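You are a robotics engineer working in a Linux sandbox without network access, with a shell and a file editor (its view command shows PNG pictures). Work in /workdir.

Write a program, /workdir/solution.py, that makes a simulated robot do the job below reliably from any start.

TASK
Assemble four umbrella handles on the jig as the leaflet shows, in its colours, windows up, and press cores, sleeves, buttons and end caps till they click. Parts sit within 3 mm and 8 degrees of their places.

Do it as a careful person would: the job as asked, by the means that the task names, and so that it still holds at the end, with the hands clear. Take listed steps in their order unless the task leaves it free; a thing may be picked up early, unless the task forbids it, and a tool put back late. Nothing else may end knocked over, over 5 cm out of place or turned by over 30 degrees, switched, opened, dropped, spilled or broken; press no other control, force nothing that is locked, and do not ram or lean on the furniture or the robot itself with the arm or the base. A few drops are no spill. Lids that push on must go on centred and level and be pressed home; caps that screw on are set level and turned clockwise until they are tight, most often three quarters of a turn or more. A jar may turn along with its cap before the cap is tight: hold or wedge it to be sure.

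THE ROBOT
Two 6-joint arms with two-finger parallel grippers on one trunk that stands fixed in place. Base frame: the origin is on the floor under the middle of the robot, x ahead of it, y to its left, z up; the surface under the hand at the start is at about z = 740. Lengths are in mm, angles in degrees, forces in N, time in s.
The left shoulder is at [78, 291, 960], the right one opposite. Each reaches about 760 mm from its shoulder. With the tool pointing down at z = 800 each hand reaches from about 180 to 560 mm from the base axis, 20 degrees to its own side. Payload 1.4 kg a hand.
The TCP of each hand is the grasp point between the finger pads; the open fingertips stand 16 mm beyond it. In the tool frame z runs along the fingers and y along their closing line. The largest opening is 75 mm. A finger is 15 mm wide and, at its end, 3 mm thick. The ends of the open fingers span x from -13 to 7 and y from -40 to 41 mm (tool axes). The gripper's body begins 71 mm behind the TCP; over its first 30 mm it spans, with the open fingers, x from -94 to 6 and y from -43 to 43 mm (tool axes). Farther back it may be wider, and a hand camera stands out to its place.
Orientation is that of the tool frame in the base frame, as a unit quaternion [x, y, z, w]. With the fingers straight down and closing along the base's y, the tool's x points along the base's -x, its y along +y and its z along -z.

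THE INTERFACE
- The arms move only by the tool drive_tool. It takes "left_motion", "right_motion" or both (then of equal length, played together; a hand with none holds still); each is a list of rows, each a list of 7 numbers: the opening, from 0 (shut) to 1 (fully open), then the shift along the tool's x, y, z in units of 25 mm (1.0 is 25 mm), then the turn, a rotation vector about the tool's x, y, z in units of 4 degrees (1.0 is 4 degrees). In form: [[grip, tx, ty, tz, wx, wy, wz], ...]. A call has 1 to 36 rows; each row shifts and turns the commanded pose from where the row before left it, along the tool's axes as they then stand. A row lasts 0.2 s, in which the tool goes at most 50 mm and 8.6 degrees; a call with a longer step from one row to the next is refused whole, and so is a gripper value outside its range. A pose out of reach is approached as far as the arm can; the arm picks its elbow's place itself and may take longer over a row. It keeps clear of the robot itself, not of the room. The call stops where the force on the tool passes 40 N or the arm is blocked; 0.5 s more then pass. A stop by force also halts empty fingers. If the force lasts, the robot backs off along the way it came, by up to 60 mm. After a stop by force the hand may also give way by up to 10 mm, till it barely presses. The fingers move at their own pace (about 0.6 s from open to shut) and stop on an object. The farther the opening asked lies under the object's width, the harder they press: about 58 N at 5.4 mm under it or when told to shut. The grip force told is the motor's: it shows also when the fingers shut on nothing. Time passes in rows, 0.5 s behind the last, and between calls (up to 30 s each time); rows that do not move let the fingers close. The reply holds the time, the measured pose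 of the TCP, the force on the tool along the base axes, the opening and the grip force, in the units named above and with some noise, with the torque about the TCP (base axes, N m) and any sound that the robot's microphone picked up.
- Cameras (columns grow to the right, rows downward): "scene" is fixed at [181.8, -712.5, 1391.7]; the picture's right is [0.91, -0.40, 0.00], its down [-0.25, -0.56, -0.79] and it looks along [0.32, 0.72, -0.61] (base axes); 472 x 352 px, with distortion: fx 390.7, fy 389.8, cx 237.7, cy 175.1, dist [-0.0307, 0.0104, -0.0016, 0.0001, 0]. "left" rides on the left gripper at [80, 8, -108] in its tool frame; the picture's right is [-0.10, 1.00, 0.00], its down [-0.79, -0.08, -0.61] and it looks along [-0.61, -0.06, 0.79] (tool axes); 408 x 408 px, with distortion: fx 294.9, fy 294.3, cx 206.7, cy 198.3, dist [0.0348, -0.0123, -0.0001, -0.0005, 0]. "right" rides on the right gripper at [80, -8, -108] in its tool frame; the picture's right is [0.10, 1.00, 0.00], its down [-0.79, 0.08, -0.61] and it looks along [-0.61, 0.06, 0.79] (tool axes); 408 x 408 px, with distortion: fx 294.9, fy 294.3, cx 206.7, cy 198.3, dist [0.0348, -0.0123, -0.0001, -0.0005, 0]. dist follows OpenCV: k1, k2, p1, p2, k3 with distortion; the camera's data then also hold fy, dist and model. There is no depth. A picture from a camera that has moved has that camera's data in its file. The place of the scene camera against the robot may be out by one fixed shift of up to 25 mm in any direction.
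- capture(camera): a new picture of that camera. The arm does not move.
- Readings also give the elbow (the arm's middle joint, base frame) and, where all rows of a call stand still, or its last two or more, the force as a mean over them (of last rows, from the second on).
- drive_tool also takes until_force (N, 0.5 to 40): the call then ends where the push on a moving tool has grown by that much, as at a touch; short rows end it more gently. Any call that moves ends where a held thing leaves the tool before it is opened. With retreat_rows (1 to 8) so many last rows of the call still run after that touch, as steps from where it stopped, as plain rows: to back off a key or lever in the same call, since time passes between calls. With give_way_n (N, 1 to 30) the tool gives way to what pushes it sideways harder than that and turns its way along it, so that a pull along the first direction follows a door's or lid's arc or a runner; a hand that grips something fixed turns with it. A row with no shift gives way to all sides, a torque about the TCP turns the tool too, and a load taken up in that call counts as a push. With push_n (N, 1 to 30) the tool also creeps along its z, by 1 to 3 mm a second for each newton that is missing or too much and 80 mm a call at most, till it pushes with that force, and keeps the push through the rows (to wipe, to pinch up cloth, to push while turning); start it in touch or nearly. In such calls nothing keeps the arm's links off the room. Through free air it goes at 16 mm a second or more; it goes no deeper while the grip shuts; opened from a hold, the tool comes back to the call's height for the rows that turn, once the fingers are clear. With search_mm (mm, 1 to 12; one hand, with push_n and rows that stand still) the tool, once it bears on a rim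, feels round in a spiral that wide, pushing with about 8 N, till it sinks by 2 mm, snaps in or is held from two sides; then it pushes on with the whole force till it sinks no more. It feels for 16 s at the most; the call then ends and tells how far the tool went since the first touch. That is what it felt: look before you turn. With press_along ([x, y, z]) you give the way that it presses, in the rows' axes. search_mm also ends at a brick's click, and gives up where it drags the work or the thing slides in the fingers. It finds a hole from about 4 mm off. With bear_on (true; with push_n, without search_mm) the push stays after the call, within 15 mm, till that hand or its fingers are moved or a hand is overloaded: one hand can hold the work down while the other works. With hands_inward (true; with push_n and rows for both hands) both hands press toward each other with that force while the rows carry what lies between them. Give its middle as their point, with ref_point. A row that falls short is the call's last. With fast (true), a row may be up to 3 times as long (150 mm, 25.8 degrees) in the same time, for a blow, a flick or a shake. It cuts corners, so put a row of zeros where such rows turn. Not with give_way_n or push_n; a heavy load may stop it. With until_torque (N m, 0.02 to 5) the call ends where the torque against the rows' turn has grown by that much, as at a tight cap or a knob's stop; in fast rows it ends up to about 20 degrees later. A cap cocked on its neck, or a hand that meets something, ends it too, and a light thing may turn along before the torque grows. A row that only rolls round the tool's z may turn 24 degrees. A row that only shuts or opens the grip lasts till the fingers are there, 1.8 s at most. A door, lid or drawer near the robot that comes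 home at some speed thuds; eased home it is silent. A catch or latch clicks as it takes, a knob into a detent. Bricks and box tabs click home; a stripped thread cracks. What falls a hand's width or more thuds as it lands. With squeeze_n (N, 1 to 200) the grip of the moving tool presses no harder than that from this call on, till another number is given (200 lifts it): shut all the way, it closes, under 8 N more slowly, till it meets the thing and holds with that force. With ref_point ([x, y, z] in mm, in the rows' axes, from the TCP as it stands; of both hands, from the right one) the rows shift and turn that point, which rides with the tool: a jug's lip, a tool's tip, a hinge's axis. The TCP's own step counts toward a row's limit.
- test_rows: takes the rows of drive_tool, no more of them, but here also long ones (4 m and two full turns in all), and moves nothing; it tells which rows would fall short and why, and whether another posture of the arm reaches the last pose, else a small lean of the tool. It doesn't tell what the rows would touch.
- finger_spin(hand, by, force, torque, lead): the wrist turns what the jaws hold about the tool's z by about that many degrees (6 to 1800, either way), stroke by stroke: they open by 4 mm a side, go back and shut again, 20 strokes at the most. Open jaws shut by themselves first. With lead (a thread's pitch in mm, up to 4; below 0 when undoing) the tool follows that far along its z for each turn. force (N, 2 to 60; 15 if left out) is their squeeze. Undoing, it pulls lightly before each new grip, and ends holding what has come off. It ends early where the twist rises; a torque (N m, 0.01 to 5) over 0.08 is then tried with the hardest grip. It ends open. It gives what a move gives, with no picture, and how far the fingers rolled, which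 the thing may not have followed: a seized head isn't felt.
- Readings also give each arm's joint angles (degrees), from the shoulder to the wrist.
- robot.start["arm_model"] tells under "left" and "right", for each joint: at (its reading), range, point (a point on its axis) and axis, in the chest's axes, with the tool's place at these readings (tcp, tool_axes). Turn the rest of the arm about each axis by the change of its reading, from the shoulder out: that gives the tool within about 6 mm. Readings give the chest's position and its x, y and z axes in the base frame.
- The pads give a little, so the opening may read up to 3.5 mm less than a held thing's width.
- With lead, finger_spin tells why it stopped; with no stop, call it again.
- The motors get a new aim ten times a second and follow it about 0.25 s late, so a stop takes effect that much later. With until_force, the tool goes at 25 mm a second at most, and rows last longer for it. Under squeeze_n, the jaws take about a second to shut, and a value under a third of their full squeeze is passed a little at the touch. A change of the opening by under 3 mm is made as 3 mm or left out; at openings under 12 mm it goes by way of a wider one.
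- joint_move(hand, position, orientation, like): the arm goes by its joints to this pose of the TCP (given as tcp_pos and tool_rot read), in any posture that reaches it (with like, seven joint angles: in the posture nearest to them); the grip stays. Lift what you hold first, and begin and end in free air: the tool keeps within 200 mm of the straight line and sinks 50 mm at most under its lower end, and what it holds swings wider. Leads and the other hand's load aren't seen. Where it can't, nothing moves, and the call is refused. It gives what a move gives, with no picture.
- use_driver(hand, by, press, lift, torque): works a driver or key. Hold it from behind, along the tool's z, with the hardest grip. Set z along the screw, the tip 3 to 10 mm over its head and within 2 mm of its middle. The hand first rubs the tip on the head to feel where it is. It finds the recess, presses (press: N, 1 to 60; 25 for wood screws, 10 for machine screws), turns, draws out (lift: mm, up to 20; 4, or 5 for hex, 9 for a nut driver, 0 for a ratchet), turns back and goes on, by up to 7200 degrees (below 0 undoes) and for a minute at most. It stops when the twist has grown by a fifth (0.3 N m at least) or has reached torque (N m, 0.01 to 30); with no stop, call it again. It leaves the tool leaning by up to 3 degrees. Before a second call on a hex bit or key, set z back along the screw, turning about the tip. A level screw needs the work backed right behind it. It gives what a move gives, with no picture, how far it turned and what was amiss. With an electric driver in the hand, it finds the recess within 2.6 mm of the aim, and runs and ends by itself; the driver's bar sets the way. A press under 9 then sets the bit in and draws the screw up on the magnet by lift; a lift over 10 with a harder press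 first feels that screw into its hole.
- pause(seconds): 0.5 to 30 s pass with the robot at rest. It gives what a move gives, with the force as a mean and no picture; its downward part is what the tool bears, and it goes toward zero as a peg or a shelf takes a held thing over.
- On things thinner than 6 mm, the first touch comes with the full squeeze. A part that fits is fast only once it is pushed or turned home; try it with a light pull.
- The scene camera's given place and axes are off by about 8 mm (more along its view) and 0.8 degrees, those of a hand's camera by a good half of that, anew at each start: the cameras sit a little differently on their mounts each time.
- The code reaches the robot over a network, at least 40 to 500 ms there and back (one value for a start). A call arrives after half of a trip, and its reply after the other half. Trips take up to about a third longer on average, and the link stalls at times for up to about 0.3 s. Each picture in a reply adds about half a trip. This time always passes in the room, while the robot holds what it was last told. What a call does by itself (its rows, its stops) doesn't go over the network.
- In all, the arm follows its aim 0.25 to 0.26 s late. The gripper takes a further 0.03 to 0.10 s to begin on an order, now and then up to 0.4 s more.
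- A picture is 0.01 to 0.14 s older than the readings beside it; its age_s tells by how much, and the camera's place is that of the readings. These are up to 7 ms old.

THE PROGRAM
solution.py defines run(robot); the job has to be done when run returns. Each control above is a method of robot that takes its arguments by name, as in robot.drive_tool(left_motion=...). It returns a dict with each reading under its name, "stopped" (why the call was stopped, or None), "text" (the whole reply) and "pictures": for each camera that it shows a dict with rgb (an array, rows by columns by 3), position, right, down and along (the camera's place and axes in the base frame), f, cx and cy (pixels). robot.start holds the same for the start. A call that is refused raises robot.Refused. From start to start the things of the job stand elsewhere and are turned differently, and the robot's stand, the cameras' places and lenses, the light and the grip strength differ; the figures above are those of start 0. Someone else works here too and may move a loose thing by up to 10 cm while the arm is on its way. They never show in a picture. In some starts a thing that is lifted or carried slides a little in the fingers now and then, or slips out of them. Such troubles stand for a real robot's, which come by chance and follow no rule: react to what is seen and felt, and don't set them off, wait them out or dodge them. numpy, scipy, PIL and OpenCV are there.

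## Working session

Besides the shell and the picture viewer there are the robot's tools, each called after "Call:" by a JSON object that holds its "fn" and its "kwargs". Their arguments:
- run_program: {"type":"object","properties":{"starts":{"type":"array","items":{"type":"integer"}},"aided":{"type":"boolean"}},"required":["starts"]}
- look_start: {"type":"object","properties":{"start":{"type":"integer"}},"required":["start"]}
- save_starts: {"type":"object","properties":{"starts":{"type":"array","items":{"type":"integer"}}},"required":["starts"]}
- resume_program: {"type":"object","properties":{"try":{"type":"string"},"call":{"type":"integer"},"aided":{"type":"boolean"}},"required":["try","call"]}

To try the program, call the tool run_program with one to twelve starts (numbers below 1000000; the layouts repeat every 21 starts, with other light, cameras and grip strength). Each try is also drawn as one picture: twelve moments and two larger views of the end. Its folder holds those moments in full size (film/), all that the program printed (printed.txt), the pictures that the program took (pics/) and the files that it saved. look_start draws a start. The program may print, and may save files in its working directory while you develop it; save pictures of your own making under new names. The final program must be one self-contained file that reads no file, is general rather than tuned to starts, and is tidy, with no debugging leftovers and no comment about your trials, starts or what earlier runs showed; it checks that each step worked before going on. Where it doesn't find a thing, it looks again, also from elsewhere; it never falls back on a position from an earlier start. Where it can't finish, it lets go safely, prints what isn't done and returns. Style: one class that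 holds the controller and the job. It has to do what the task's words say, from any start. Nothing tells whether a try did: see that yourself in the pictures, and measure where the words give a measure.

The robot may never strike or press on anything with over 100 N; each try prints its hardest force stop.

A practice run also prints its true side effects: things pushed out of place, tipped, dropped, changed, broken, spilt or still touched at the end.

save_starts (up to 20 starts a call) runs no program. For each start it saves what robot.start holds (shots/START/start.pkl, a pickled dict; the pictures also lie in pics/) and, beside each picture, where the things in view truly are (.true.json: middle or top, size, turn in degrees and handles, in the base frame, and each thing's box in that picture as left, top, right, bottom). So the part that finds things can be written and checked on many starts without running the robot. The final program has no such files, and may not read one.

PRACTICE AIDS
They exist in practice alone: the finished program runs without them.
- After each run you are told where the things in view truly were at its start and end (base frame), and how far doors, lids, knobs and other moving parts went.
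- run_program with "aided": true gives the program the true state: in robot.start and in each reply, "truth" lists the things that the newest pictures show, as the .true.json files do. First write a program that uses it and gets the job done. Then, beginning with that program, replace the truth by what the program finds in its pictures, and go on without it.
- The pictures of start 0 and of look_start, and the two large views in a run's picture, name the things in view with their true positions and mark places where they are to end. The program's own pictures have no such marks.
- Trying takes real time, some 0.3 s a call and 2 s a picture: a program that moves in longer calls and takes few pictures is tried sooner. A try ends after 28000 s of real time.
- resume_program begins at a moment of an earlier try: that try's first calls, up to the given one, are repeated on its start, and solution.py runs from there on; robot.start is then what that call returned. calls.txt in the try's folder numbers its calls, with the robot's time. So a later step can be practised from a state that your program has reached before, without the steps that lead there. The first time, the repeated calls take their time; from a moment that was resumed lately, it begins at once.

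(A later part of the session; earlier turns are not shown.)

```bash
cd /workdir && cat src/c_models.py; cat tmp/ov.sh tmp/lg.sh
```

```text
# ---------------------------------------------------------------------------------- the things

TABLE, PEG_HEIGHT, PITCH = 740., 781.8, 80.
PEGS = PITCH * np.array([1.5, .5, -.5, -1.5])
SLEEVES = ('black', 'blue', 'pink', 'teal')
BUTTONS = ('red', 'white', 'black', 'yellow')


def finger_shape(gap):
    """The fingers' edges, and the hand as it hides things from its camera, in the tool's frame."""
    edges, solids = [], [block(-94, 7, -48, 48, -100, -64), block(-94, 7, -gap / 2 - 33, gap / 2 + 33, -72, -63.5)]
    for side in (-1, 1):
        def corners(*points):
            return [(x, side * (gap / 2 + y), z) for x, y, z in points]
        edges.append(path(corners((5.85, 2.83, 15.7), (6.05, 7.45, -11.17), (6.2, 17.88, -36.47)), step=2))
        edges.append(line(*corners((5.8, .1, 15.76), (5.8, 1.7, 15.76)), step=.5))
        if gap > 40:
            edges.append(path(corners((4, 0, 15.9), (-5, 0, 15.9), (-17.24, .04, 2.5), (-28.97, .8, -10.6),
                                      (-43.2, 1.8, -26.2))))
        for cuts in (((16, -5, 2.8), (-11, -29.5, 7.5)), ((-11, -29.5, 7.5), (-56, -78, 28), (-64, -94, 28))):
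            solids.append(np.array(corners(*[(x, y, z) for z, back, thick in cuts for x in (back, 6) for y in (0, thick)])))
    return shape(edges, solids)


def jig_shape(half=159.49, thick=17.33, top=13.95, plate=-33.85, front=-74.15, lx=9.20, lh=5.77, lw=13.72, ih=3.54, iw=4.87,
              collar=8.94, cl=13.95, pin=4.88, pl=24.31, er=3.65, sy=149.54, s1=-64.00, s2=-12.82, sr=4.28):
    edges = [line((x, -half, z), (x, half, z), step=7, weight=weight)
             for x, z, weight in ((0, top, .5), (thick, top, .5), (front, plate, .5), (0, plate, .2))]
    solids = [block(0, thick, -half, half, plate, top), block(front, thick, -half, half, plate - 8, plate)]
    for side in (-1, 1):
        y = side * half
        edges.append(path([(thick, y, top), (0, y, top), (0, y, plate), (front, y, plate)], step=4))
        for x in (s1, s2):
            screw = arc(plate, sr, side * sy, x, count=10, weight=.5)
            edges.append(screw[:, [2, 1, 0, 5, 4, 3, 6, 7]])
    for y in PEGS:
        edges += [rectangle(lx - lh, lx + lh, y - lw, y + lw, top), rectangle(lx - ih, lx + ih, y - iw, y + iw, top),
                  flanks((-cl, y, 0), (0, y, 0), collar, step=3.3), flanks((-pl, y, 0), (-cl, y, 0), pin, step=3.3),
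                  arc(-cl, collar, y, count=14, weight=.5), arc(-pl, er, y, count=8, weight=.5)]
        solids += [drum(-cl, 0, collar, y), drum(-pl, -cl, pin, y)]
    return shape(edges, solids)


def core_shape(front=26.46, back=-1.96, radius=16.76, stem=5.68, tail=-26.46, flat=11.81, f0=2.45, f1=21.36, fw=12.64, s0=7.84, s1=16.07,
               sw=12.35, rim=16.37, brim=16.66):
    edges = [flanks((back, 0, 0), (front - 1, 0, 0), radius, step=2), flanks((tail, 0, 0), (back, 0, 0), stem, step=2),
             arc(front, rim), arc(back, brim), arc(tail, stem, start=-80, end=80, count=7, weight=.6)]
    slot = [rectangle(s0, s1, -sw, sw, flat, step=2, weight=.7), rectangle(f0, f1, -fw, fw, flat, step=2, weight=.4)]
    body = drum(f0, f1, radius)
    body[:, 2] = np.minimum(body[:, 2], flat)
    return marked(edges, slot, [body, drum(back, f0, radius), drum(f1, front, rim), drum(tail, back, stem)])


def sleeve_shape(front=42., back=-35.6, radius=18.85, rim=19.45, brim=19.15, boss=8.55, tail=-42., w0=17.25, w1=35.5, ww=6.8,
                 bulge=19.75):
    angle, sill = np.degrees(np.arcsin(ww / radius)), np.sqrt(radius ** 2 - ww ** 2)
    edges = [flanks((back + 2, 0, 0), (front - 1, 0, 0), bulge, step=3.5), arc(front, rim), arc(back, brim, weight=.6),
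             arc(tail, boss, count=20, weight=.6), flanks((tail, 0, 0), (back, 0, 0), boss, weight=.6)]
    window = [arc(x, radius, start=-.7 * angle, end=.7 * angle, count=8) for x in (w0, w1)]
    window += [line((w0 + 2, y, sill), (w1 - 2, y, sill), step=1.3) for y in (-ww, ww)]
    return marked(edges, window, [drum(back, front, brim), drum(tail, back, boss)])


def cap_shape(front=6.5, back=-5.8, radius=20., rim=19.8, brim=19.):
    edges = [flanks((back + 1, 0, 0), (front, 0, 0), radius, step=1.5), arc(front, rim, count=48), arc(back, brim, count=48)]
    return shape(edges, [np.vstack([drum(front, front, rim), drum(back, back, brim)])])


def rounded_square(half, low, high, lower, upper):
    """Corners (y, z) of a square whose lower and upper corners are rounded."""
    corners = []
    for y, z, radius, start in ((half, high, upper, 0), (half, low, lower, 90), (-half, low, lower, 180), (-half, high, upper, 270)):
        centre = np.array([y, z]) - radius * np.sign([y, z])
        corners += [centre + radius * np.array([np.sin(a), np.cos(a)]) for a in np.radians(start + np.arange(4) * 30)]
    return np.array(corners + corners[:1])


def catch_shape(thick=3.27, half=11.3, low=-12.86, high=11.8, lower=8.38, upper=5.94, ih=7.56, il=-9.58, iu=8.72, ir=4.92, hx=8.63, hy=6.32,
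                top=11.34, under=9.97, rib=12.7):
    outer, inner = rounded_square(half, low, high, lower, upper), rounded_square(ih, il, iu, ir, 2)
    edges = [path([(x, y, z) for y, z in ring[:-1]], step=2.2, weight=weight)
             for x in (-thick, thick) for ring, weight in ((outer, 1), (inner, .6))]
    edges += [line((-hx, y, rib), (hx, y, rib), step=1.8) for y in (-hy, hy)] + [rectangle(-hx, hx, -hy, hy, under, step=1.8, weight=.7)]
    edges += [line((x, 1.8 - hy, top), (x, hy - 1.8, top), step=1.3, weight=.7) for x in (-hx, hx)]
    solids = [np.array([(x, y, z) for x in (-thick, thick) for y, z in (*outer[i:i + 3], *inner[i:i + 3])]) for i in range(0, 16, 2)]
    return shape(edges, solids + [block(-hx, hx, -hy, hy, under, top)])


def button_shape(hx=8.16, hy=5.58, hz=4.15, radius=1.4):
    inner = np.array([hx, hy, hz]) - radius
    corners = block(*np.c_[-inner, inner].ravel())
    edges = [flanks(a, b, radius, step=1.3) for a, b in product(corners, corners) if (a < b).sum() == (a != b).sum() == 1]
    box = inner + .8 * radius
    return shape(edges, [block(*np.c_[-box, box].ravel())])


def tray_shape():
    """The holder with two rails; its frame is in the middle of its plate's top."""
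    edges = [rectangle(-42.2, 42.2, -121.5, 121.5, 0, step=8), block_edges(13.5, 37.7, -113.5, 113.5, 0, 7.8, step=8)]
    edges += [line((x, -113.5, z), (x, 113.5, z), step=8)
              for x, z in ((-29.4, 0), (-29.4, 12.5), (-24.3, 12.5), (-16.4, 12.5), (-11.6, 12.5), (-11.6, 0))]
    return shape(edges, [block(-42.2, 42.2, -121.5, 121.5, -10, 0), block(13.5, 37.7, -113.5, 113.5, 0, 7.8),
                         block(-29.4, -11.6, -113.5, 113.5, 0, 12.5)])


def hand_points(gap):
    """Points on the hand's skin, in the tool's frame: fingers, body, wrist and camera; one set for each gap."""
    return SKIN[:, :3] + np.multiply.outer(gap / 2, SKIN[:, 3:] * (0, 1, 0))


SKIN = np.array(
    [(x, side * y, z, side)
     for z, back, thick in ((16, -5, 2.8), (12, -9, 3.5), (7, -13.5, 4.4), (1, -18.5, 5.4), (-7, -26, 6.8), (-16, -34, 9.5),
                            (-26, -43, 13.7), (-38, -57, 18.5), (-54, -78, 23))
     for x in np.linspace(back, 6.2, 3 if z > 10 else 5) for side in (-1, 1) for y in (0, thick)]
    + list(product((-94, -69, -44, -19, 7), (-46, -23, 0, 23, 46), (-68,), (0,)))
    + list(product((-94, -44, 7), (-46, 46), (-101,), (0,))) + list(product((-80, -8), (-32, 0, 32), (-135, -175), (0,)))
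    + [(x, y, z, 0) for x, z in ((62, -86), (96, -112), (112, -136), (35, -112)) for y in (-32, -11, 11, 32)], float)
BULGES = np.array([(100, 0, -116, 1), (-94, 0, -68, 1)]).T          # the camera's and the body's lowest corners
PAD = shift(3.55, 0, -7)                                            # the tool's place from where its pads meet a round part


def grasp_set(rows, symmetries):
    """Grasps from rows of the tool's pose on the part, the part's width there and a cost."""
    poses, widths, costs = map(np.array, zip(*rows))
    return Record(poses=poses, widths=widths, costs=costs, symmetries=symmetries)


def round_grasps(station, width, best_pitch, most_pitch):
    """Grasps across a round part; the last entry of a row tells whether it can go on the jig so."""
    for lean, pitch, flip in product(range(-180, 180, 10), range(-24, 61, 6), (0, 180)):
        pose = shift(station) @ turn('x', lean) @ turn('z', flip) @ turn('y', -pitch) @ DOWN @ PAD
        yield pose, width, ((pitch - best_pitch) / 18) ** 2, abs(lean) <= 30 and pitch <= most_pitch and not flip


def pinch(rotation, point):
    """The tool's pose that puts the middle of the fingertips' lower edge at a point, and no corner below it."""
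    slope = np.clip(-rotation[2, 0] / .35, -1, 1)
    position = point - apply(rotation, (.5 + 2.5 * slope, 0, 15 - 1.5 * abs(slope)))
    position[2] = point[2] - apply(rotation, [(-5, 0, 16), (6, 0, 16)])[:, 2].min()
    return shift(*position) @ rotation


def small_grasps(level, sides):
    """Grasps of a catch or button: across y from above for the jig, and across any of the sides to move it."""
    for pitch in range(-20, 56, 5):
        yield pinch(turn('y', -pitch) @ DOWN, np.array([0, 0, level])), sides[0][1], ((pitch - 10) / 25) ** 2, True
    for (base, width), angle, flip, bite, aside in product(sides, range(-180, 180, 6), (0, 180), (6, 3.5, 1), (0, -3, 3)):
        pose = base @ turn('z', flip) @ turn('y', -angle) @ DOWN @ shift(aside - .5, 0, bite - 16)
        yield pose, width, (6 - bite) ** 2 / 25 + aside ** 2 / 8, False


def rough_grasps(model, pose):
    """Grasps that aren't square with a small part at a pose, for tight places."""
    turns = inv(frame(pose[:3, :3])) @ np.array([turn('z', yaw) @ turn('y', -pitch) @ turn('x', side) @ DOWN for yaw in range(-120, 121, 10)
                                                 for pitch in range(-18, 49, 6) for side in range(-30, 31, 10)])
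    x, y, z = np.moveaxis(apply(inv(turns), np.vstack(model.solids + [model.edges[::3, :3]])), -1, 0)
    for bite, aside in product((6, 4, 2, 0, -3, -6), (0, -3, 3, -6, 6)):
        def between(margin):
            return (z < bite + margin) & (x - aside < 5.5 + margin) & (x - aside > -5.5 - margin - .9 * (bite - z))
        low, high = (side * np.where(between(3), side * y, -20).max(1) for side in (-1, 1))
        share, span = between(-1.5).mean(1), sum(np.where(between(-1.5), side * y, -20).max(1) for side in (-1, 1))
        for row in np.flatnonzero((share > .2) & (span > .75 * (high - low))):
            cost = 5 + 6 * max(0, .55 - share[row]) + aside ** 2 / 20
            yield turns[row] @ shift(aside - .5, (low[row] + high[row]) / 2, bite - 16), high[row] - low[row], cost


def grounded(model, rotation):
    """The pose of a shape that is turned so and stands on z = 0."""
    return shift(z=-apply(rotation, np.vstack(model.solids))[:, 2].min()) @ rotation


def kind(name, model, grasps, seat, symmetries, rests, tilts=(), leaning=(), patch=None, **facts):
    """A kind of part.

    It goes to its seat (from the peg's root) along `way`, nose first.  It is clear of its mate
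    `clear` before the seat, meets it at `entry`, is surely in it at `inside` and is let go at `short`.
    It lies turned by one of `rests`, or `leaning` on a rail; let go at one of `tilts`, it rights itself.
    """
    rows = list(grasps)
    rests, leaning, tilts = ([grounded(model, rotation) for rotation in turns]
                             for turns in ([np.eye(4), *rests], leaning, [np.eye(4), *tilts]))
    return Record(name=name, shape=model, seat=np.array(seat), grasps=grasp_set([row[:3] for row in rows], symmetries),
                  fitting=grasp_set([row[:3] for row in rows if row[3]], symmetries),
                  rests=rests, leaning=leaning, tilts=tilts,
                  patch=patch or model.solids, middle=patch[0].mean(0) if patch else np.zeros(3), **facts)


def part_kinds():
    """The kinds of parts in the leaflet's order."""
    same, half = np.eye(4), turn('z', 180)
    pushed = dict(way=np.array([1., 0, 0]), round=True, short=0., contrast=(1., 1.), play=(1.2, 1.2), rests=[],
                  tolerance=(2, .5, .5, 2, 1.5, 1.5))
    dropped = dict(way=np.array([0., 0, -1]), round=False, aside=(0, 0), lift=0.)
    catch_sides = [(same, 22.5), (shift(z=10) @ turn('z', 90), 17.2)]
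    button_sides = [(same, 11.2), (turn('z', 90), 16.3), (turn('x', 90), 8.4)]
    kinds = [
        kind('core', core_shape(), round_grasps(9, 33.2, 25, 42), (-41.8, 0, 0), nose=26.5, clear=20, entry=9, inside=5.8, aside=(0, .3), lift=0.,
             colours=['black'] * 4, area=(700, 2200), symmetries=[same], **pushed),
        kind('catch', catch_shape(), small_grasps(-1., catch_sides), (-29.85, 0, 4.2), nose=13, clear=32, entry=21.3, inside=18.1, short=10.5,
             play=(.75, 2), tolerance=(.4, .9, 1.5, 3, 2, 1.5), contrast=(.7, 2.5), colours=['beige'] * 4, area=(90, 750),
             symmetries=[same, half], rests=[turn('y', 77), turn('x', 90)],
             tilts=[turn(axis, side * angle) for axis, angle in (('x', 15), ('y', 6)) for side in (-1, 1)], **dropped),
        kind('sleeve', sleeve_shape(), round_grasps(-4, 39.3, 14, 42), (-55.6, 0, 0), nose=42, clear=62, entry=30.2, inside=27, aside=(0, .8),
             lift=2.2, colours=SLEEVES, area=(1300, 4300), symmetries=[same], **pushed),
        kind('button', button_shape(), small_grasps(.3, button_sides), (-29.5, 0, 21), nose=4.2, clear=16, entry=4., inside=2.6, short=0.,
             play=(1, 1), tolerance=(.5, .5, 1.2, 3, 3, 1.5), contrast=(.6, 3), colours=BUTTONS, area=(55, 400),
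             symmetries=[same, half, turn('x', 180), turn('y', 180)], rests=[turn('x', 90), turn('y', 90)],
             leaning=[turn('x', 40), turn('y', 25), turn('y', 50)],
             tilts=[turn(axis, side * 22) for axis in 'xy' for side in (-1, 1)], **dropped),
        kind('cap', cap_shape(), round_grasps(-.5, 40, 30, 54), (-97.8, 0, 0), nose=6.5, clear=20, entry=6.5, inside=4.6, aside=(0, -.6), lift=0.,
             colours=['white'] * 4, area=(130, 800), symmetries=[turn('x', roll) for roll in range(-30, 31, 10)],
             patch=[np.vstack([arc(x, 20, start=-52, end=52, count=7)[:, :3] for x in (-4, 6)])], **pushed)]
    return {entry.name: entry for entry in kinds}


#!/bin/bash
for d in /workdir/runs/$1_start*; do s=${d##*start}; echo -n "## $s ($((s%21))): "; grep -E "^==|Trying|Not done|Stopped|ABORT|Trace|All four|STAGED|STOCK|NONE" $d/out.txt | awk '/^==/{printf "%s%s@%s ", substr($2,1,3), ($3=="call"?"":$3), ($3=="call"?$4:$5); next} /STAGED/{printf "S "; next} /STOCK/{printf "SURVEY "; next} /NONE/{printf "NONE "; next} {sub(/Trying again: the /,""); printf "[%s] ", substr($0,1,26)}'; echo; done
#!/bin/bash
# run start from to [exclude regex]
awk -v a=$3 -v b=$4 '/^==/{n=($3=="call"?$4:$5)} n>=a&&n<b' /workdir/runs/$1_start$2/out.txt | grep -v -E "${5:-jig\[|^      }" | sed -E 's/ +/ /g; s/ t [0-9]+ cpu.*//; s/\| true [a-z ]*/T/' | cut -c1-170
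```

```bash
cd /workdir && cat src/e_move.py src/f_find.py
```

```text
    def links(self, hand):
        arm = self.arms[hand]
        return arm.joints - flex(arm.command - arm.joints)

    def strain(self, hand, joints, force):
        """How far the commands have to lead the joints for the tool to push with a force (base axes), or with each of some."""
        pose, jacobian = forward(hand, joints + self.errors[self.arms[hand].span][OFFSET])
        return np.degrees(np.degrees(force @ pose[:3, :3] @ jacobian[:3]) / 1000 / STIFFNESS)

    def friction(self, hand, way=0.):
        """How far the joints trail their commands while they turn one way (1) or the other (-1), or are at ease (0)."""
        arm = self.arms[hand]
        pose, jacobian = forward(hand, arm.joints)
        levers = -np.degrees(pose[2, :3] @ jacobian[:3])
        size = FRICTION + LEVER_FRICTION * levers + BEND_FRICTION * arm.joints + arm.drag[1]
        return IMBALANCE[hand] + arm.drag[0] + way * size

    def note_lag(self, hand, way, excess):
        """Learns from the joints that have just turned and trailed by so much more than foreseen."""
        arm, excess = self.arms[hand], np.clip(excess, -.5, .5) * way
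        arm.drag = np.clip(arm.drag + [.22 * excess * way, .1 * excess], [[-.6], [-.3]], [[.6], [.3]])

    def steer(self, hand, goals, pace=1., **options):
        """Takes the links through joint angles: each command leads by the friction of the way its joint goes."""
        now, commands, way = self.links(hand), [], np.zeros(6)
        low, easy, high = self.friction(hand, np.array([[-1], [0], [1]]))
        lead = np.clip(self.arms[hand].command - now, low, high)
        for goal in goals:
            way = np.sign(goal - now) * (np.abs(goal - now) > .04)
            lag = easy + way * (high - easy) * (1 if pace < .5 else .6)
            fresh = np.where(way, lag + flex(lag), lead)
            if pace < .5 and np.abs(fresh - lead).max() > .4:
                commands.append((now + .85 * fresh + .15 * lead, 1.))
            now, lead = np.where(way, goal, now), fresh
            commands.append((now + lead, pace))
        if self.drive({hand: commands}, 1, **options):
            raise RuntimeError('the arm met something on its way')
        if FEELING < pace < .5:
            self.note_lag(hand, way, now - self.links(hand))

    def step(self, hand, steps):
        """Turns some links by a little."""
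        arm, start, way = self.arms[hand], self.links(hand), np.sign(steps)
        lag = self.friction(hand, way) - way * EASE
        lag += .18 * np.clip(start + steps + flex(lag) - arm.joints, -1, 1)
        lag = np.where(way, lag, np.clip(arm.command - arm.joints, *self.friction(hand, np.array([[-.55], [.55]]))))
        command = start + steps + flex(lag) + lag
        if self.drive({hand: [(command + way * KICK, 1.), (command, 1.)]}):
            raise RuntimeError('the arm met something on its way')
        self.note_lag(hand, way, start + steps - self.links(hand))

    def route(self, hand, poses, step=12.):
        """The joint angles along straight lines from where the tool is through these poses."""
        points = [self.tool(hand)]
        for goal in poses:
            start = points[-1]
            way = untwist(inv(start) @ goal)
            count = int(max(norm(way[:3]), 3 * norm(way[3:])) / step + .99)
            points += [start @ twist(way * (i + 1) / count) for i in range(count)]
        goals, room = self.angles(hand, np.array(points[1:] or points))
        if room.min() < -8:
            raise RuntimeError('a pose is out of reach')
        return goals

    def move(self, hand, poses, pace=1., **options):
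        """Moves the tool along straight lines."""
        self.steer(hand, self.route(hand, poses, 45 * pace), pace, **options)

    def lowest(self, hand, pose):
        arm = self.arms[hand]
        points = [hand_points(arm.gap)] + ([apply(arm.grip, solid) for solid in arm.held.kind.shape.solids] if arm.held else [])
        return apply(pose, np.vstack(points))[:, 2].min()

    def above(self, hand, pose):
        """The pose raised over everything on the table, and drawn in as far as the arm's reach asks."""
        pose = shift(z=max(0, SAFE_HEIGHT - self.lowest(hand, pose))) @ pose
        inward = unit((base_of(hand) - pose)[:3, 3] * (1, 1, 0))
        poses = np.array([shift(*inward * length) @ pose for length in range(0, 61, 5)])
        return poses[np.argmax(np.minimum(self.angles(hand, poses)[1], 0))]

    def travel(self, hand, goal):
        """Goes to a pose over the top of everything on the table, and well round the shoulder."""
        up, over = self.above(hand, self.tool(hand)), self.above(hand, goal)
        radials = [(pose @ (0, 0, -108, 1) - base_of(hand)[:, 3])[:3] * (1, 1, 0) for pose in (up, over)]
        first, last = (shift(*unit(radial) * max(0, 205 - norm(radial))) @ pose for radial, pose in zip(radials, (up, over)))
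        poses, ends = [up, first], self.angles(hand, np.array([first, last]))[0]
        self.arms[hand].drag[0] /= 2
        if self.arms[hand].adrift:
            self.move(hand, poses, .5)
            poses = []
            with suppress(self.robot.Refused):
                self.take_command(hand, ends[0])
        count = int(np.abs(ends[1] - ends[0]).max() / 7) + 1
        for part in np.arange(1, count) / count:
            pose = first @ inv(forward(hand, ends[0])[0]) @ forward(hand, ends[0] + part * (ends[1] - ends[0]))[0]
            pose[2, 3] += max(up[2, 3] + part * (over[2, 3] - up[2, 3]) - pose[2, 3], SAFE_HEIGHT - self.lowest(hand, pose))
            poses.append(pose)
        self.move(hand, poses + [last, over, goal])

    def lift_clear(self, hand):
        """Raises a hand over everything on the table; if the robot's body is in its way, outward or else by its joints."""
        pose = self.above(hand, self.tool(hand))
        for goal in (pose, shift(*25 * unit((pose - base_of(hand))[:3, 3] * (1, 1, 0)) + (0, 0, 10)) @ pose):
            with suppress(RuntimeError):
                return self.move(hand, [goal], .4)
        return self.take_command(hand, inverse(hand, around(hand, *PARKED))[0])

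    def park(self, hand):
        if norm((self.tool(hand) - around(hand, *PARKED))[:3, 3]) > 40:
            self.travel(hand, around(hand, *PARKED))

    def make_room(self, hand):
        self.park(HANDS[hand == 'left'])

    def settle(self, hand, goal, tolerance, point=np.eye(4), tries=6):
        """Brings a frame that rides with the tool to a goal, moving only the joints that help, unless it is held up; gives the miss."""
        arm, tolerance = self.arms[hand], np.array(tolerance, float)
        for attempt in range(tries + 1):
            miss = untwist(inv(self.tool(hand) @ point) @ goal) / tolerance
            if norm(miss) < 1 or attempt == tries or norm((miss * tolerance)[:3]) > 16:
                return norm(miss)
            jacobian = adjoint(inv(point)) @ forward(hand, arm.joints)[1] / tolerance[:, None]
            options = []
            for chosen in np.array(list(product((0, 1), repeat=6))[1:]):
                slopes = jacobian * chosen
                steps = np.linalg.solve(slopes.T @ slopes + .05 * np.eye(6), slopes.T @ miss) * chosen
                options.append((norm(miss - slopes @ steps) ** 2 + .4 * norm(slopes * SCATTER) ** 2, steps))
            self.step(hand, min(options, key=lambda option: option[0])[1])

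    def strongest(self, hand, joints, axes, slant):
        """The greatest push along the first of three axes, if it may slant by so much to spare the wrist."""
        angles = np.radians(np.arange(0, 360, 15))
        ways = np.c_[np.ones(len(angles)), slant * np.sin(angles), slant * np.cos(angles)] @ axes
        forces = ways * MOST_LAG / np.abs(self.strain(hand, joints, ways)).max(1, keepdims=True)
        force = forces[np.argmax(forces @ axes[0])]
        return force * min(1, MOST_FORCE / norm(force))

    def neutral(self, hand):
        """The command that holds the arm where it is, with no push."""
        return self.links(hand) + self.friction(hand)

    def nudge(self, hand, axes, along, across):
        """Pushes lightly along the first of three axes while a side force goes round, so that an edge slips in."""
        joints = self.arms[hand].joints
        pose, jacobian = forward(hand, joints)
        steps = np.linalg.solve(jacobian, np.r_[axes[0] @ pose[:3, :3], 0, 0, 0])
        command = self.links(hand) + self.friction(hand, np.clip(steps / .05, -.8, .8) * (STIFFNESS > 50))
        forces = [(along, across * np.sin(a), across * np.cos(a)) for a in np.radians(np.arange(0, 361, 45))] + [(along, 0, 0)]
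        self.drive({hand: [(command + self.strain(hand, joints, force @ axes), .5) for force in forces]})

    def press(self, hand, axes):
        """Pushes ever harder along the first of three axes till the part clicks; tells whether it did.

        At the wrist's limit the push slants, and the big joints are rocked to free them of their friction.
        """
        joints, start, command, clicks = self.arms[hand].joints, self.tool(hand), self.neutral(hand), self.clicks
        straight, *slanted = (self.strongest(hand, joints, axes, slant) for slant in (0, .15, .3, .45))
        rocks = np.vstack([np.zeros(6), np.kron(np.eye(6)[:3], [[1], [-1]]) * FRICTION * 2, np.zeros(6)])
        steps = [(straight * size / norm(straight), rocks[:1]) for size in np.r_[4, np.arange(10, norm(straight) - 1, 4)]]
        for force, leads in steps + [(force, rocks) for force in [straight] + slanted]:
            stop = self.drive({hand: [(command + self.strain(hand, joints, force) + lead, .6) for lead in leads]})
            self.force = axes @ force
            if stop or self.clicks > clicks or norm(self.tool(hand)[:3, 3] - start[:3, 3]) > 16:
                break
        self.drive({hand: [(self.neutral(hand), 1.)]})
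        return self.clicks > clicks

    def set_fingers(self, hand, opening, **options):
        self.arms[hand].opening = opening
        self.drive({hand: []}, 1, **options)
        return self.arms[hand].gap

    # ------------------------------------------------------------------------------ finding things

    def loose(self, kind=None, colour=None):
        return [thing for thing in self.things
                if thing.slot is None and kind in (None, thing.kind.name) and colour in (None, thing.colour)]

    def forget(self, things):
        self.things = [thing for thing in self.things if not any(thing is other for other in things)]

    def wanted(self, kind, colour):
        """How many parts of a kind and colour are neither on the jig nor known to lie anywhere."""
        return kind.colours.count(colour) - sum(thing.kind is kind and thing.colour == colour for thing in self.things)

    def surroundings(self, skip=None):
        """Everything known to stand on the table, but one thing."""
        return combine([(thing.pose, thing.kind.shape) for thing in self.loose() if thing is not skip]
                       + [(fixture.pose, fixture.shape) for fixture in self.fixtures] + [(self.jig, self.work)])

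    def sweep(self):
        """Pictures of the whole table from both hands, each time from other places."""
        views, (swing, twirl) = [], ((0, 0), (-4, -25), (-2, 20))[self.sweeps % 3]
        self.sweeps += 1
        for hand, arm in self.arms.items():
            arm.opening = 75.
            self.park(hand)
        for station in np.add(SWEEP, (0, swing, 0, 0, twirl)):
            self.drive({hand: [(inverse(hand, around(hand, *station))[0], 1.)] for hand in HANDS}, 1)
            views += [self.look(hand) for hand in HANDS]
        return views

    def viewpoints(self, place, count, hands=HANDS, skip=None):
        """A hand, and tool poses from which its camera sees a place from near by and from different sides."""
        scene, options = self.surroundings(skip), []
        poses = np.array([shift(*place) @ rotation @ shift(10 + .1 * back, 0, -105 - back) for rotation in OUTLOOKS for back in (0, 30)])
        poses = poses[apply(poses, hand_points(75))[..., 2].min(1) > SAFE_HEIGHT - 8]
        for hand in hands:
            lines = (poses @ self.arms[hand].camera)[:, :3, 3] - place
            costs = self.awkwardness(hand, poses) / 2 + ((np.degrees(np.arccos(unit(lines)[:, 2])) - 30) / 20) ** 2
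            costs += norm(lines, axis=1) / 40 + self.chance.uniform(0, .6, len(poses))
            for depth in (0, 6):
                costs += 5 * hidden(lines, scene.planes @ shift(*place + (0, 0, 3 - depth)), -.5)
            chosen, total = [], 0
            for _ in range(count):
                best = np.argmin(costs)
                chosen, total = chosen + [poses[best]] * int(np.isfinite(costs[best])), total + costs[best]
                costs += 8 * np.exp(-(norm(unit(lines) - unit(lines[best]), axis=1) / .4) ** 2)
            options.append((total, hand, chosen))
        return min(options, key=lambda option: option[0])[1:]

    def look_at(self, place, count=1, hands=HANDS, skip=None):
        hand, poses = self.viewpoints(place, count, hands, skip)
        self.make_room(hand)
        self.arms[hand].opening, views = 75., []
        for pose in poses:
            self.travel(hand, pose)
            views.append(self.look(hand))
            if self.sightings is None:
                self.sight_jig(views[-1], self.blockers(views[-1]))
        return views

    def calibrate(self, views):
        """Calibrates cameras and arms on the fingers and the jig; gives the further views that it took."""
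        more = []
        for hand, side in zip(HANDS, (1, -1)):
            own = [view for view in views if view.hand == hand]
            self.calibrate_camera(hand, own[:7])
            self.balance_colours(hand, own)
            sights = 0
            for x, y in ((-15, 60), (-15, -20), (-60, 20), (50, 60), (-15, 130), (-100, 60)):
                for view in self.look_at(apply(self.jig, (x, side * y, 0)), 2, [hand]) if sights < 4 else []:
                    sights += self.sight_jig(view) if sights else self.find_jig(view)
                    more.append(view)
            if not sights and not any(self.find_jig(view) for view in own[::-1]):
                raise RuntimeError('the jig is not to be seen')
        return more

    def survey(self):
        """Finds all the parts that are not yet on the jig."""
        views = self.sweep()
        if self.sightings is not None:
            views += self.calibrate(views)
        for x, y in ((45, 110), (45, 0), (45, -110), (-25, -80), (-25, 80)):
            for view in self.look_at(apply(self.jig, (x, y, -32))):
                if self.sightings is not None:
                    self.sight_jig(view)
                views.append(view)
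        for view in views if self.sightings is not None else []:
            self.place_view(view)
        self.sightings = None
        self.take_stock(views)

    def take_stock(self, views):
        self.forget(self.loose())
        self.map_table(views)
        for kind in sorted(self.kinds.values(), key=lambda kind: -kind.area[1] - 1000 * kind.round):
            for colour in dict.fromkeys(kind.colours):
                self.things += self.spot(views, kind, colour, self.wanted(kind, colour))

    def inspect(self, thing):
        """Looks closely at where a thing should be; tells whether it lies there or near by, and forgets it if not."""
        self.forget([thing])
        for _ in range(3):
            place = thing.pose[:3, 3]
            views = self.look_at(place, 2)
            for fixture in self.fixtures:
                if views and len(fixture.shape.edges) and (np.abs(apply(inv(fixture.pose), place)) < (65, 145, 30)).all():
                    fixture.pose = (self.find_tray(views[:1], fixture.pose) or fixture).pose
            for found in self.spot(views, thing.kind, thing.colour, 1, place):
                symmetries = [np.eye(4)] if thing.kind.round else thing.kind.grasps.symmetries
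                pose = max((found.pose @ symmetry for symmetry in symmetries), key=lambda pose: np.trace(inv(thing.pose) @ pose))
                confirmed = thing.score > .42 and norm(untwist(inv(thing.pose) @ pose)) < 25
                if thing.kind.name in ('core', 'sleeve'):
                    on_holder = pose[2, 3] > TABLE + thing.kind.rests[0][2, 3] + 5
                    pose = find_roll(thing.kind.shape, pose, views, 0 if confirmed or on_holder else 170)
                thing.pose, thing.score, thing.doubt = pose, found.score, upright_doubt(pose, (3, 3, 1.7), (2, 2, 4))
                if found.score > (.42 if confirmed else .55):
                    self.things.append(thing)
                    return True
        self.blanks.append(thing)
        return False

    def map_table(self, views):
        """Works out where the table is bare, and where the holders and the leaflet stand."""
        votes = {name: np.zeros(CELLS.shape[:2]) for name in ('seen', 'table', 'wood', 'white')}
        for view in views:
            pixels, seen = in_sight(view, CELLS)
            tones = sample(view.tone, pixels)
            for name in votes:
                votes[name] += seen if name == 'seen' else seen & painted(tones, name)
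        bare = (votes['table'] > .35 * votes['seen']) & (CELLS[..., 1] < self.jig[1, 3] + TABLE_SIDE)
        self.bare = cv2.morphologyEx(np.uint8(bare), cv2.MORPH_OPEN, np.ones((5, 5)))
        self.top = cv2.convexHull(np.float32(CELLS[self.bare > 0, :2]))
        wood = (votes['wood'] > .5 * votes['seen']) & (votes['seen'] > 1)
        behind = (apply(inv(self.jig), CELLS)[..., 0] > 50) & (votes['table'] < 1) & (votes['white'] > .5 * votes['seen'])
        self.wood, self.fixtures, trays = CELLS[wood], [], []
        for mask, rise in ((wood, (0, 0, 10)), (behind, (100, 0, 280))):
            count, labels = cv2.connectedComponents(cv2.morphologyEx(np.uint8(mask), cv2.MORPH_OPEN, np.ones((3, 3))))
            for cells in (CELLS[labels == label, :2] for label in range(1, count)):
                if len(cells) > 120:
                    centre, size, angle = cv2.minAreaRect(np.float32(cells))
                    pose = shift(*centre, TABLE + 10) @ turn('z', angle + 90 * (size[0] > size[1]))
                    foot = np.insert(cv2.convexHull(np.float32(cells))[:, 0], 2, TABLE, axis=1)
                    foot = foot if len(foot) < 9 else np.insert(cv2.boxPoints((centre, size, angle)), 2, TABLE, axis=1)
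                    trays.append(abs(min(size) - 86) < 9 and self.find_tray(views, pose))
                    self.fixtures.append(Record(pose=np.eye(4), shape=plain([np.vstack([foot, foot + rise])])))
        if any(trays):
            best = np.argmax([tray.quality if tray else 0 for tray in trays])
            self.fixtures[best] = trays[best]

    @staticmethod
    def find_tray(views, guess):
        """The holder with two rails if it stands near a pose, else None."""
        model, doubt = tray_shape(), spread([4, 4, 2], [.5, .5, 2])
        near = sorted(views, key=lambda view: np.abs(apply(inv(view.pose), guess[:3, 3]) - (0, -40, 200)) @ (1, 1, .5))[:2]
        fits = [(fit(sharpen(view), model, inv(view.pose) @ guess @ turn('z', flip), doubt, reach=12, widths=(4, 3, 2, 1.4, 1)), view)
                for view in near for flip in (0, 180)]
        result, view = max(fits, key=lambda pair: pair[0].quality * pair[0].support ** .2)
        return Record(pose=view.pose @ result.pose, shape=model, quality=result.quality) if result.quality > .6 else None

    def floor(self, kind, place):
        """The height of what a part would lie on at a place; a round part hides most of its holder."""
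        if kind.round:
            return TABLE + 10 * (np.sum(norm((self.wood - place)[:, :2], axis=1) < 55) > 40)
        heights = TABLE + np.arange(0, 26.)
        ground = combine([(fixture.pose, fixture.shape) for fixture in self.fixtures] + [(self.jig, PLATE)])
        return heights[distance(np.c_[np.tile(place[:2], (len(heights), 1)), heights - .5], ground) <= 0].max()

    def candidates(self, views, masks, kind, near):
        """Groups of patches that may show one part of a kind, each with how many more views show it than don't; the best first."""
        scene, level, groups = self.surroundings(), apply(kind.rests[0], kind.middle)[2], []
        if kind.name == 'core':
            masks = [morph(mask, cv2.MORPH_CLOSE, 5) for mask in masks]

        def exposed(view, place):
            points = apply(inv(view.pose), [place + (0, 0, 4)])
            return in_sight(view, place)[1] and not hidden(points, scene.planes @ view.pose, -1)[0]

        def votes(group):
            place = group[0].place
            return len(group) - sum(exposed(view, place) and not cv2.getRectSubPix(np.uint8(mask), (21, 21), in_sight(view, place)[0]).any()
                                    for view, mask in zip(views, masks))

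        found = [blob for view, mask in zip(views, masks) for blob in blobs(view, mask, TABLE + 5 + level, *kind.area)
                 if kind.name != 'button' or blob.vague < .3]
        for blob in sorted(found, key=lambda blob: blob.range):
            blob.floor = self.floor(kind, blob.place)
            blob.place = on_level(blob.view, blob.pixel, blob.floor + level)[0]
            inside = cv2.pointPolygonTest(self.top, tuple(blob.place[:2]), True) > 4 and blob.floor < TABLE + 25
            if inside and (near is None or norm(blob.place - near) < 130) and exposed(blob.view, blob.place):
                group = next((group for group in groups if norm(group[0].place - blob.place) < 9 + np.sqrt(kind.area[1]) / 4), None)
                if group is None:
                    groups.append([blob])
                elif all(other.view is not blob.view for other in group):
                    group.append(blob)
        return sorted((pair for pair in zip(map(votes, groups), groups) if pair[0] > 0), key=lambda pair: -pair[0])

    def spot(self, views, kind, colour, count, near=None):
        """Up to so many parts of a kind and colour that these views show, the likeliest first."""
        things, chosen = [], []
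        for masks in zip(*[patches(view, colour) for view in views] * (count > 0)):
            for vote, group in self.candidates(views, masks, kind, near)[:2 * count + 5]:
                score, pose = identify(kind, group[:3], group[0].floor, kind.rests + kind.leaning * int(group[0].floor > TABLE + 9))
                score += .025 * min(vote - 3, 2) - (0 if near is None else min(norm((pose[:3, 3] - near)[:2]) / 200, .2))
                score -= .15 * sum(near is None and blank.kind is kind and norm((blank.pose - pose)[:3, 3]) < 15 for blank in self.blanks)
                if kind.name == 'button':
                    score -= .15 * group[0].cut + (colour == 'black') * np.clip(2 * (min(blob.light for blob in group) + .95), 0, .4)
                things.append(Record(kind=kind, colour=colour, pose=pose, slot=None, sides=None, moves=0, score=score,
                                     doubt=upright_doubt(pose, (3, 3, 1.7), (2, 2, 4))))
            chosen = []
            for thing in sorted(things, key=lambda thing: -thing.score):
                gaps = [norm((thing.pose - other.pose)[:3, 3]) for other in chosen + self.loose(kind.name)]
                if thing.score > .3 and min(gaps, default=np.inf) > .6 * np.sqrt(kind.area[1]):
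                    chosen.append(thing)
            if sum(thing.score > .78 for thing in chosen) >= count:
                break
        return chosen[:count]
```

```bash
cd /workdir && tmp/ov.sh 027; cat dev/ex.py
```

```text
## 45 (3): SURVEY cle@77 S S S cor0@146 cor1@187 cor2@231 cor3@273 cat0@316 cat1@347 cat2@385 cat3@441 sle0@484 sle1@549 sle2@593 sle3@643 but0@711 but1@766 but2@825 S but2@846 but3@894 cap0@946 cap1@984 cap2@1020 cap3@1059 [All four handles are assem] end@1098 
## 46 (4): SURVEY cle@77 S cor0@103 cor1@150 cor2@189 cor3@232 cat0@274 cat1@312 cat2@363 cat3@395 sle0@427 sle1@472 sle2@518 sle3@561 but0@617 S but0@641 S but0@753 S but0@777 S but0@798 S but0@822 S but0@844 [arm met something on its w] but0@888 NONE but1@902 S but1@926 but2@1044 but3@1098 [fingers missed the button] but3@1119 S but3@1141 cap1@1199 cap2@1236 cap3@1273 [Not done: button of handle] end@1318 
## 48 (6): SURVEY cor0@82 cor1@122 cor2@163 cor3@209 cat0@252 cat1@288 cat2@335 S cat2@360 cat3@419 sle0@461 sle1@528 sle2@574 sle3@618 but0@659 S but0@684 but1@747 [button sits askew in the f] but1@774 but2@825 S but2@847 but3@893 cap0@957 cap1@1000 cap2@1032 cap3@1073 [All four handles are assem] end@1113 
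## 49 (7): SURVEY cle@79 S cor0@102 cor1@147 cor2@188 cor3@230 cat0@269 cat1@302 cat2@332 cat3@377 sle0@413 sle1@475 sle2@536 sle3@578 but0@635 but1@694 S but1@721 but2@773 but3@821 cap0@876 cap1@922 cap2@970 cap3@1006 [All four handles are assem] end@1044 
## 50 (8): SURVEY cle@82 [catch is not where it was ] cle@94 S NONE SURVEY cle@182 S cor0@208 cor1@258 cor2@302 cor3@349 cat0@387 cat1@474 cat2@517 S cat2@544 cat3@595 sle0@639 sle1@708 sle2@756 sle3@799 but0@846 [fingers do not get round t] but0@862 S but0@884 but1@930 [Trying again: a pose is ou] S but1@1019 S but1@1041 S but1@1064 S but1@1086 S but1@1195 S but1@1218 S but1@1241 but2@1300 but3@1353 cap0@1409 cap1@1453 cap2@1492 cap3@1533 [All four handles are assem] end@1578 
## 51 (9): SURVEY cor0@77 cor1@119 cor2@163 cor3@203 cat0@245 cat1@294 cat2@329 S cat2@352 cat3@385 [catch is not where it was ] cat3@394 S cat3@419 sle0@455 sle1@496 sle2@541 sle3@584 S sle3@605 but0@648 S but0@670 but1@738 S but1@759 [button does not go in] but1@881 S but1@993 S but1@1015 S but1@1042 S but1@1065 S but1@1093 S but2@1114 S but2@1138 but3@1206 cap0@1272 cap2@1322 cap3@1367 [Not done: button of handle] end@1416 
## 52 (10): SURVEY cle@80 S cor0@109 cor1@154 cor2@205 cor3@273 cat0@314 S cat0@337 cat1@387 cat2@436 S cat2@460 cat3@497 S cat3@519 sle0@584 sle1@625 sle2@672 sle3@725 but0@780 S but0@805 but1@858 but2@915 but3@968 cap0@1025 cap1@1070 cap2@1112 cap3@1150 [All four handles are assem] end@1190 
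## 56 (14): SURVEY cle@80 S cor0@104 cor1@147 cor2@186 cor3@228 cat0@268 cat1@312 cat2@347 cat3@394 sle0@444 sle1@493 sle2@541 sle3@586 but0@637 [fingers do not get round t] but0@656 S but0@676 S but0@774 S but0@797 but1@849 S but1@872 but2@923 [Trying again: a pose is ou] [Stopped: a pose is out of ] [Not done: button of handle] end@970 
## 57 (15): SURVEY cle@80 [fingers missed the button] cle@97 [arm met something on its w] cle@119 NONE SURVEY cle@199 S NONE SURVEY cle@291 S cor0@312 cor1@355 cor2@404 cor3@449 cat0@490 S cat0@519 [Trying again: a pose is ou] cat0@563 NONE cat0@576 S cat0@598 cat1@647 [catch is not in its slot] cat1@695 NONE cat1@708 S cat1@732 [catch does not go in] cat1@853 [catch does not go in] cat1@971 [catch does not go in] cat1@1092 [catch does not go in] cat1@1221 [catch does not go in] cat2@1342 cat3@1381 SURVEY NONE cat3@1447 NONE cat3@1460 SURVEY NONE cat3@1524 NONE cat3@1537 SURVEY NONE cat3@1601 NONE cat3@1613 [ABORT] 
## 59 (17): SURVEY cle@82 S S cor0@130 S cor0@151 cor1@197 cor2@239 cor3@282 cat0@324 cat1@378 cat2@417 cat3@458 S cat3@485 sle0@553 sle1@594 sle2@635 sle3@678 but0@725 S but0@750 but1@822 but2@876 but3@944 cap0@994 cap1@1042 cap2@1086 cap3@1125 [All four handles are assem] end@1166 
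## 60 (18): SURVEY cle@81 S [fingers do not get round t] cle@118 [Trying again: a pose is ou] cle@124 [fingers do not get round t] cle@136 [fingers do not get round t] cle@154 [fingers do not get round t] cle@172 [fingers do not get round t] cle@184 [fingers do not get round t] cle@200 S cor0@226 cor1@269 cor2@315 cor3@364 cat0@413 cat1@457 cat2@533 cat3@575 sle0@622 sle1@676 sle2@717 sle3@760 but0@807 [fingers missed the button] but0@828 S but0@852 but1@907 [Trying again: a pose is ou] S but1@1008 S but1@1031 [fingers missed the button] S but1@1162 S but1@1184 S but1@1206 S but1@1229 [fingers do not get round t] but1@1241 S but2@1269 [fingers do not get round t] but2@1288 but3@1352 [arm met something on its w] but3@1365 S but3@1391 S but3@1503 S but3@1526 [fingers missed the button] but3@1548 S but3@1570 [ABORT] 
## 61 (19): SURVEY cle@78 S S cor0@129 cor1@188 cor2@234 cor3@277 cat0@318 cat1@358 cat2@410 cat3@446 S cat3@466 S cat3@492 sle0@541 sle1@584 sle2@631 sle3@674 but0@713 but1@769 S but1@793 [button is not where it was] but1@804 S but1@829 but2@884 but3@938 cap0@989 cap1@1044 cap2@1099 cap3@1139 [All four handles are assem] end@1178 
import sys;sys.path.insert(0,'/workdir/dev')
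from dv import *
import traceback,resource
def quiet(): sys.stdout=open('out.txt','w',buffering=1)
class Abort(BaseException): pass
class Proxy:
    limit=1650
    def __init__(s,r): s.r=r; s.n=0; s.start=r.start; s.Refused=r.Refused; s.truth=r.start.get('truth') or []; s.t=0; s.seen={}
    def __getattr__(s,k):
        f=getattr(s.r,k)
        def g(**a):
            s.n+=1
            if s.n>s.limit: raise Abort()
            r=f(**a); s.t=r.get('time_s',s.t)
            if k=='capture': s.truth=r.get('truth') or []; s.seen.update({t['name']:t for t in s.truth})
            else:
                ex=[l for l in r['text'].split('\n') if l and not l.startswith(('time_s','left_','right_','chest','truth','right joints allow','left joints allow','stops so far','head pan')) and 'hardest press' not in l]
                if ex: print('   [%d] REPLY'%s.n,' | '.join(ex)[:200])
            return r
        return g
def pd(P): return '(%.0f %.0f %.0f) yaw %.0f tilt %.0f'%(*P[:3,3],np.degrees(np.arctan2(P[1,0],P[0,0])),np.degrees(np.arccos(np.clip(P[2,2],-1,1))))
def td(t): return '%s %s %s s%.2f'%(t.colour,t.kind.name,pd(t.pose),t.score)
class X(Assembler):
    def __init__(s,robot):
        quiet(); s.last=None; Assembler.__init__(s,Proxy(robot)); pickle.dump(robot.start,open('start.pkl','wb')); s.resumed=False; s.slot=0
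    def save(s,name):
        d={k:v for k,v in s.__dict__.items() if k not in('robot','reply','last','view')}; d['_n']=s.robot.n
        pickle.dump(d,open('state_%04d.pkl'%s.robot.n,'wb')); print('== %s  call %d t %.0f cpu %.0f MB %d'%(name,s.robot.n,s.robot.t,time.process_time(),resource.getrusage(0).ru_maxrss//1024))
    @classmethod
    def restore(cls,robot,f):
        quiet(); s=cls.__new__(cls); s.last=None; d=load(f); s.robot=Proxy(robot); s.robot.n=d.pop('_n'); s.__dict__.update(d); s.resumed=True
        K=part_kinds()
        for k in K: s.kinds[k].__dict__.update(K[k].__dict__)
        return s
    def keep(s,name,**k):
        v=s.view; a=s.arms[v.hand]
        pickle.dump(dict(tag=name,n=v.n,h=v.hand,gap=v.gap,c=v.command,q=v.joints,truth=s.robot.truth,pose=v.pose,camera=a.camera,jig=s.jig,grip=a.grip if a.held else None,held=a.held and a.held.kind.name,table=a.table.copy(),**k),open('looks.pkl','ab'))
    def near(s,th,r=45):
        T=sorted([t for t in s.robot.truth if t['name'].endswith(th.kind.name)],key=lambda t:norm(t['centre']-th.pose[:3,3]))
        return ' | true %s (%.0f %.0f %.0f) yaw %s tilt %s'%(T[0]['name'],*T[0]['centre'],T[0].get('yaw'),T[0].get('tilt')) if T and norm(T[0]['centre']-th.pose[:3,3])<r else ' | no truth near'
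    def off(s,h):
        a=s.arms[h]; o=s.offset(h,s.slot); return '%.1f (%.1f %.1f) r%s'%(o[0],*o[1],np.round(untwist(inv(s.jig)@s.tool(h)@a.grip)[3:],1))
    # ---- logged steps
    def look(s,h):
        s.view=Assembler.look(s,h); s.view.n=s.robot.n; s.keep('look'); return s.view
    def find_all(s):
        if s.resumed: return True
        r=Assembler.find_all(s); print('FIND_ALL',r); return r
    def clear_jig(s):
        if any(s.in_the_way(t.pose[:3,3]) for t in s.loose('catch')+s.loose('button')): s.save('clear')
        return Assembler.clear_jig(s)
    def fit_part(s,kind,slot):
        if not s.fitted(kind,slot): s.slot=slot; s.save('%s %d'%(kind.name,slot))
        return Assembler.fit_part(s,kind,slot)
    def persist(s,step,tries): return Assembler.persist(s,step,min(tries,8))
    def recover(s):
        print('   in',' < '.join(f.name for f in traceback.extract_tb(sys.exc_info()[2])[::-1] if 'prog.py' in f.filename),'call',s.robot.n); Assembler.recover(s)
    def find_jig(s,v):
        r=Assembler.find_jig(s,v); print('   find_jig',v.hand,r,'Q %.2f'%(s.last.quality if s.last else 0),pd(s.jig)); return r
    def take_stock(s,views):
        pickle.dump(dict(calls=[v.n for v in views],errors=s.errors,doubt=s.doubt,arms={h:(a.camera,a.table) for h,a in s.arms.items()}),open('survey_%04d.pkl'%s.robot.n,'wb'))
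        Assembler.take_stock(s,views); print('STOCK call',s.robot.n,'fixtures',[('tray '+pd(f.pose)) if len(f.shape.edges) else np.round(f.shape.solids[0].mean(0)).tolist() for f in s.fixtures])
        for t in s.loose(): print('     ',td(t))
    def inspect(s,th):
        t=td(th); n=s.robot.n; r=Assembler.inspect(s,th); print('  inspect[%d+%d] %s -> %s'%(n,s.robot.n-n,t,pd(th.pose)+' s%.2f'%th.score+s.near(th) if r else 'NONE'+s.near(th,130))); return r
    def feel_floor(s,th,v): r=Assembler.feel_floor(s,th,v); print('   floor %.2f'%r)
    def press_button(s,h,th,slot,c):
        n=s.robot.n; r=Assembler.press_button(s,h,th,slot,c); print('  BUTTON[%d]'%n,r,s.near(Record(kind=th.kind,pose=s.seat(th.kind,slot))),'seat',s.seat(th.kind,slot)[:3,3]); return r
    def poke(s,h,p): Assembler.poke(s,h,p); print('   poke',(s.tool(h)-pinch(frame(s.tool(h)[:3,:3]),p))[:3,3])
    def shift_aside(s,th,slot,direct=None):
        print('  stage? %s direct %s'%(td(th),direct and '%s %.1f'%(direct.hand,direct.cost))); r=Assembler.shift_aside(s,th,slot,direct)
        if r: print('  STAGED',td(th),'call',s.robot.n)
        return r
    def pick(s,th,plan,exact):
        print('  pick[%d] %s cost %.1f w %.1f open %.1f'%(s.robot.n,plan.hand,plan.cost,plan.width,plan.opening),np.round(untwist(plan.grasp@DOWN),1),'tool',np.round(untwist(plan.start@plan.grasp@DOWN)[3:])); Assembler.pick(s,th,plan,exact)
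    def mount(s,h,slot):
        print('  mount[%d]'%s.robot.n); th=s.arms[h].held; Assembler.mount(s,h,slot); print('  MOUNTED',th.kind.name,slot,'clicks',s.clicks)
    def enter(s,h,slot,b):
        r=Assembler.enter(s,h,slot,b); print('  entered[%d]'%s.robot.n,r); return r
    def settle(s,h,*a,**k):
        n=s.robot.n; r=Assembler.settle(s,h,*a,**k); print('   settle %.2f in %d'%(r,s.robot.n-n),untwist(inv(s.tool(h)@(a[2] if len(a)>2 else np.eye(4)))@a[0]) if r>2 else ''); return r
    def press(s,h,d):
        p=s.tool(h)[:3,3]; r=Assembler.press(s,h,d); print('  press[%d]'%s.robot.n,r,'at',s.force,'of %.1f'%norm(s.strongest(h,s.arms[h].joints,d,0)),s.tool(h)[:3,3]-p); return r
    def slide(s,h,slot,goal):
        o=s.off(h); r=Assembler.slide(s,h,slot,goal); print('   slide',o,'->',s.off(h)); return r
    def nudge(s,h,*a): Assembler.nudge(s,h,*a); print('   nudge',a[1:],s.off(h) if s.arms[h].held else '')
    def note_touch(s,h,e): print('   touch %.2f'%e); Assembler.note_touch(s,h,e)
    def locate(s,th,v):
        P=th.pose; q=Assembler.locate(s,th,v); print('   locate[%d] %s %s'%(v.n,th.kind.name,q if th.pose is not P or not q else 'hidden'),untwist(inv(P)@th.pose),s.near(th)); s.keep('loc',kind=th.kind.name,thing=th.pose); return q
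    def check_grip(s,v):
        a=s.arms[v.hand]; P=a.first_grip; q=Assembler.check_grip(s,v); print('   grip[%d] gap %.1f Q %.2f'%(v.n,a.gap,q),untwist(inv(P)@a.grip),'' if P is a.first_grip else 'SLID'); s.keep('grip'); return q
    def check_roll(s,a,v):
        P=a.grip; Assembler.check_roll(a,v)
        if P is not a.grip: print('   ROLL',untwist(inv(P)@a.grip)[3])
    def sight_jig(s,v,b=None):
        P=inv(v.pose)@s.jig; s.last=None; r=Assembler.sight_jig(s,v,b); print('   jig[%d]'%v.n,r,'Q %.2f'%(s.last.quality if s.last else 0),untwist(inv(P)@inv(v.pose)@s.jig)); s.keep('jig'); return r
    def check_catch(s,h,th,slot):
        try: Assembler.check_catch(s,h,th,slot)
        finally: print('  catch check[%d]'%s.robot.n,s.near(Record(kind=th.kind,pose=s.seat(th.kind,slot))))
def go(robot,resume=None,cls=X):
    s=cls.restore(robot,resume) if resume else cls(robot)
    try: s.assemble(); s.save('end')
    except Abort: print('ABORT')
    except Exception: traceback.print_exc(file=sys.stdout)
    for h,a in s.arms.items(): print('drag',h,a.drag.ravel())
```

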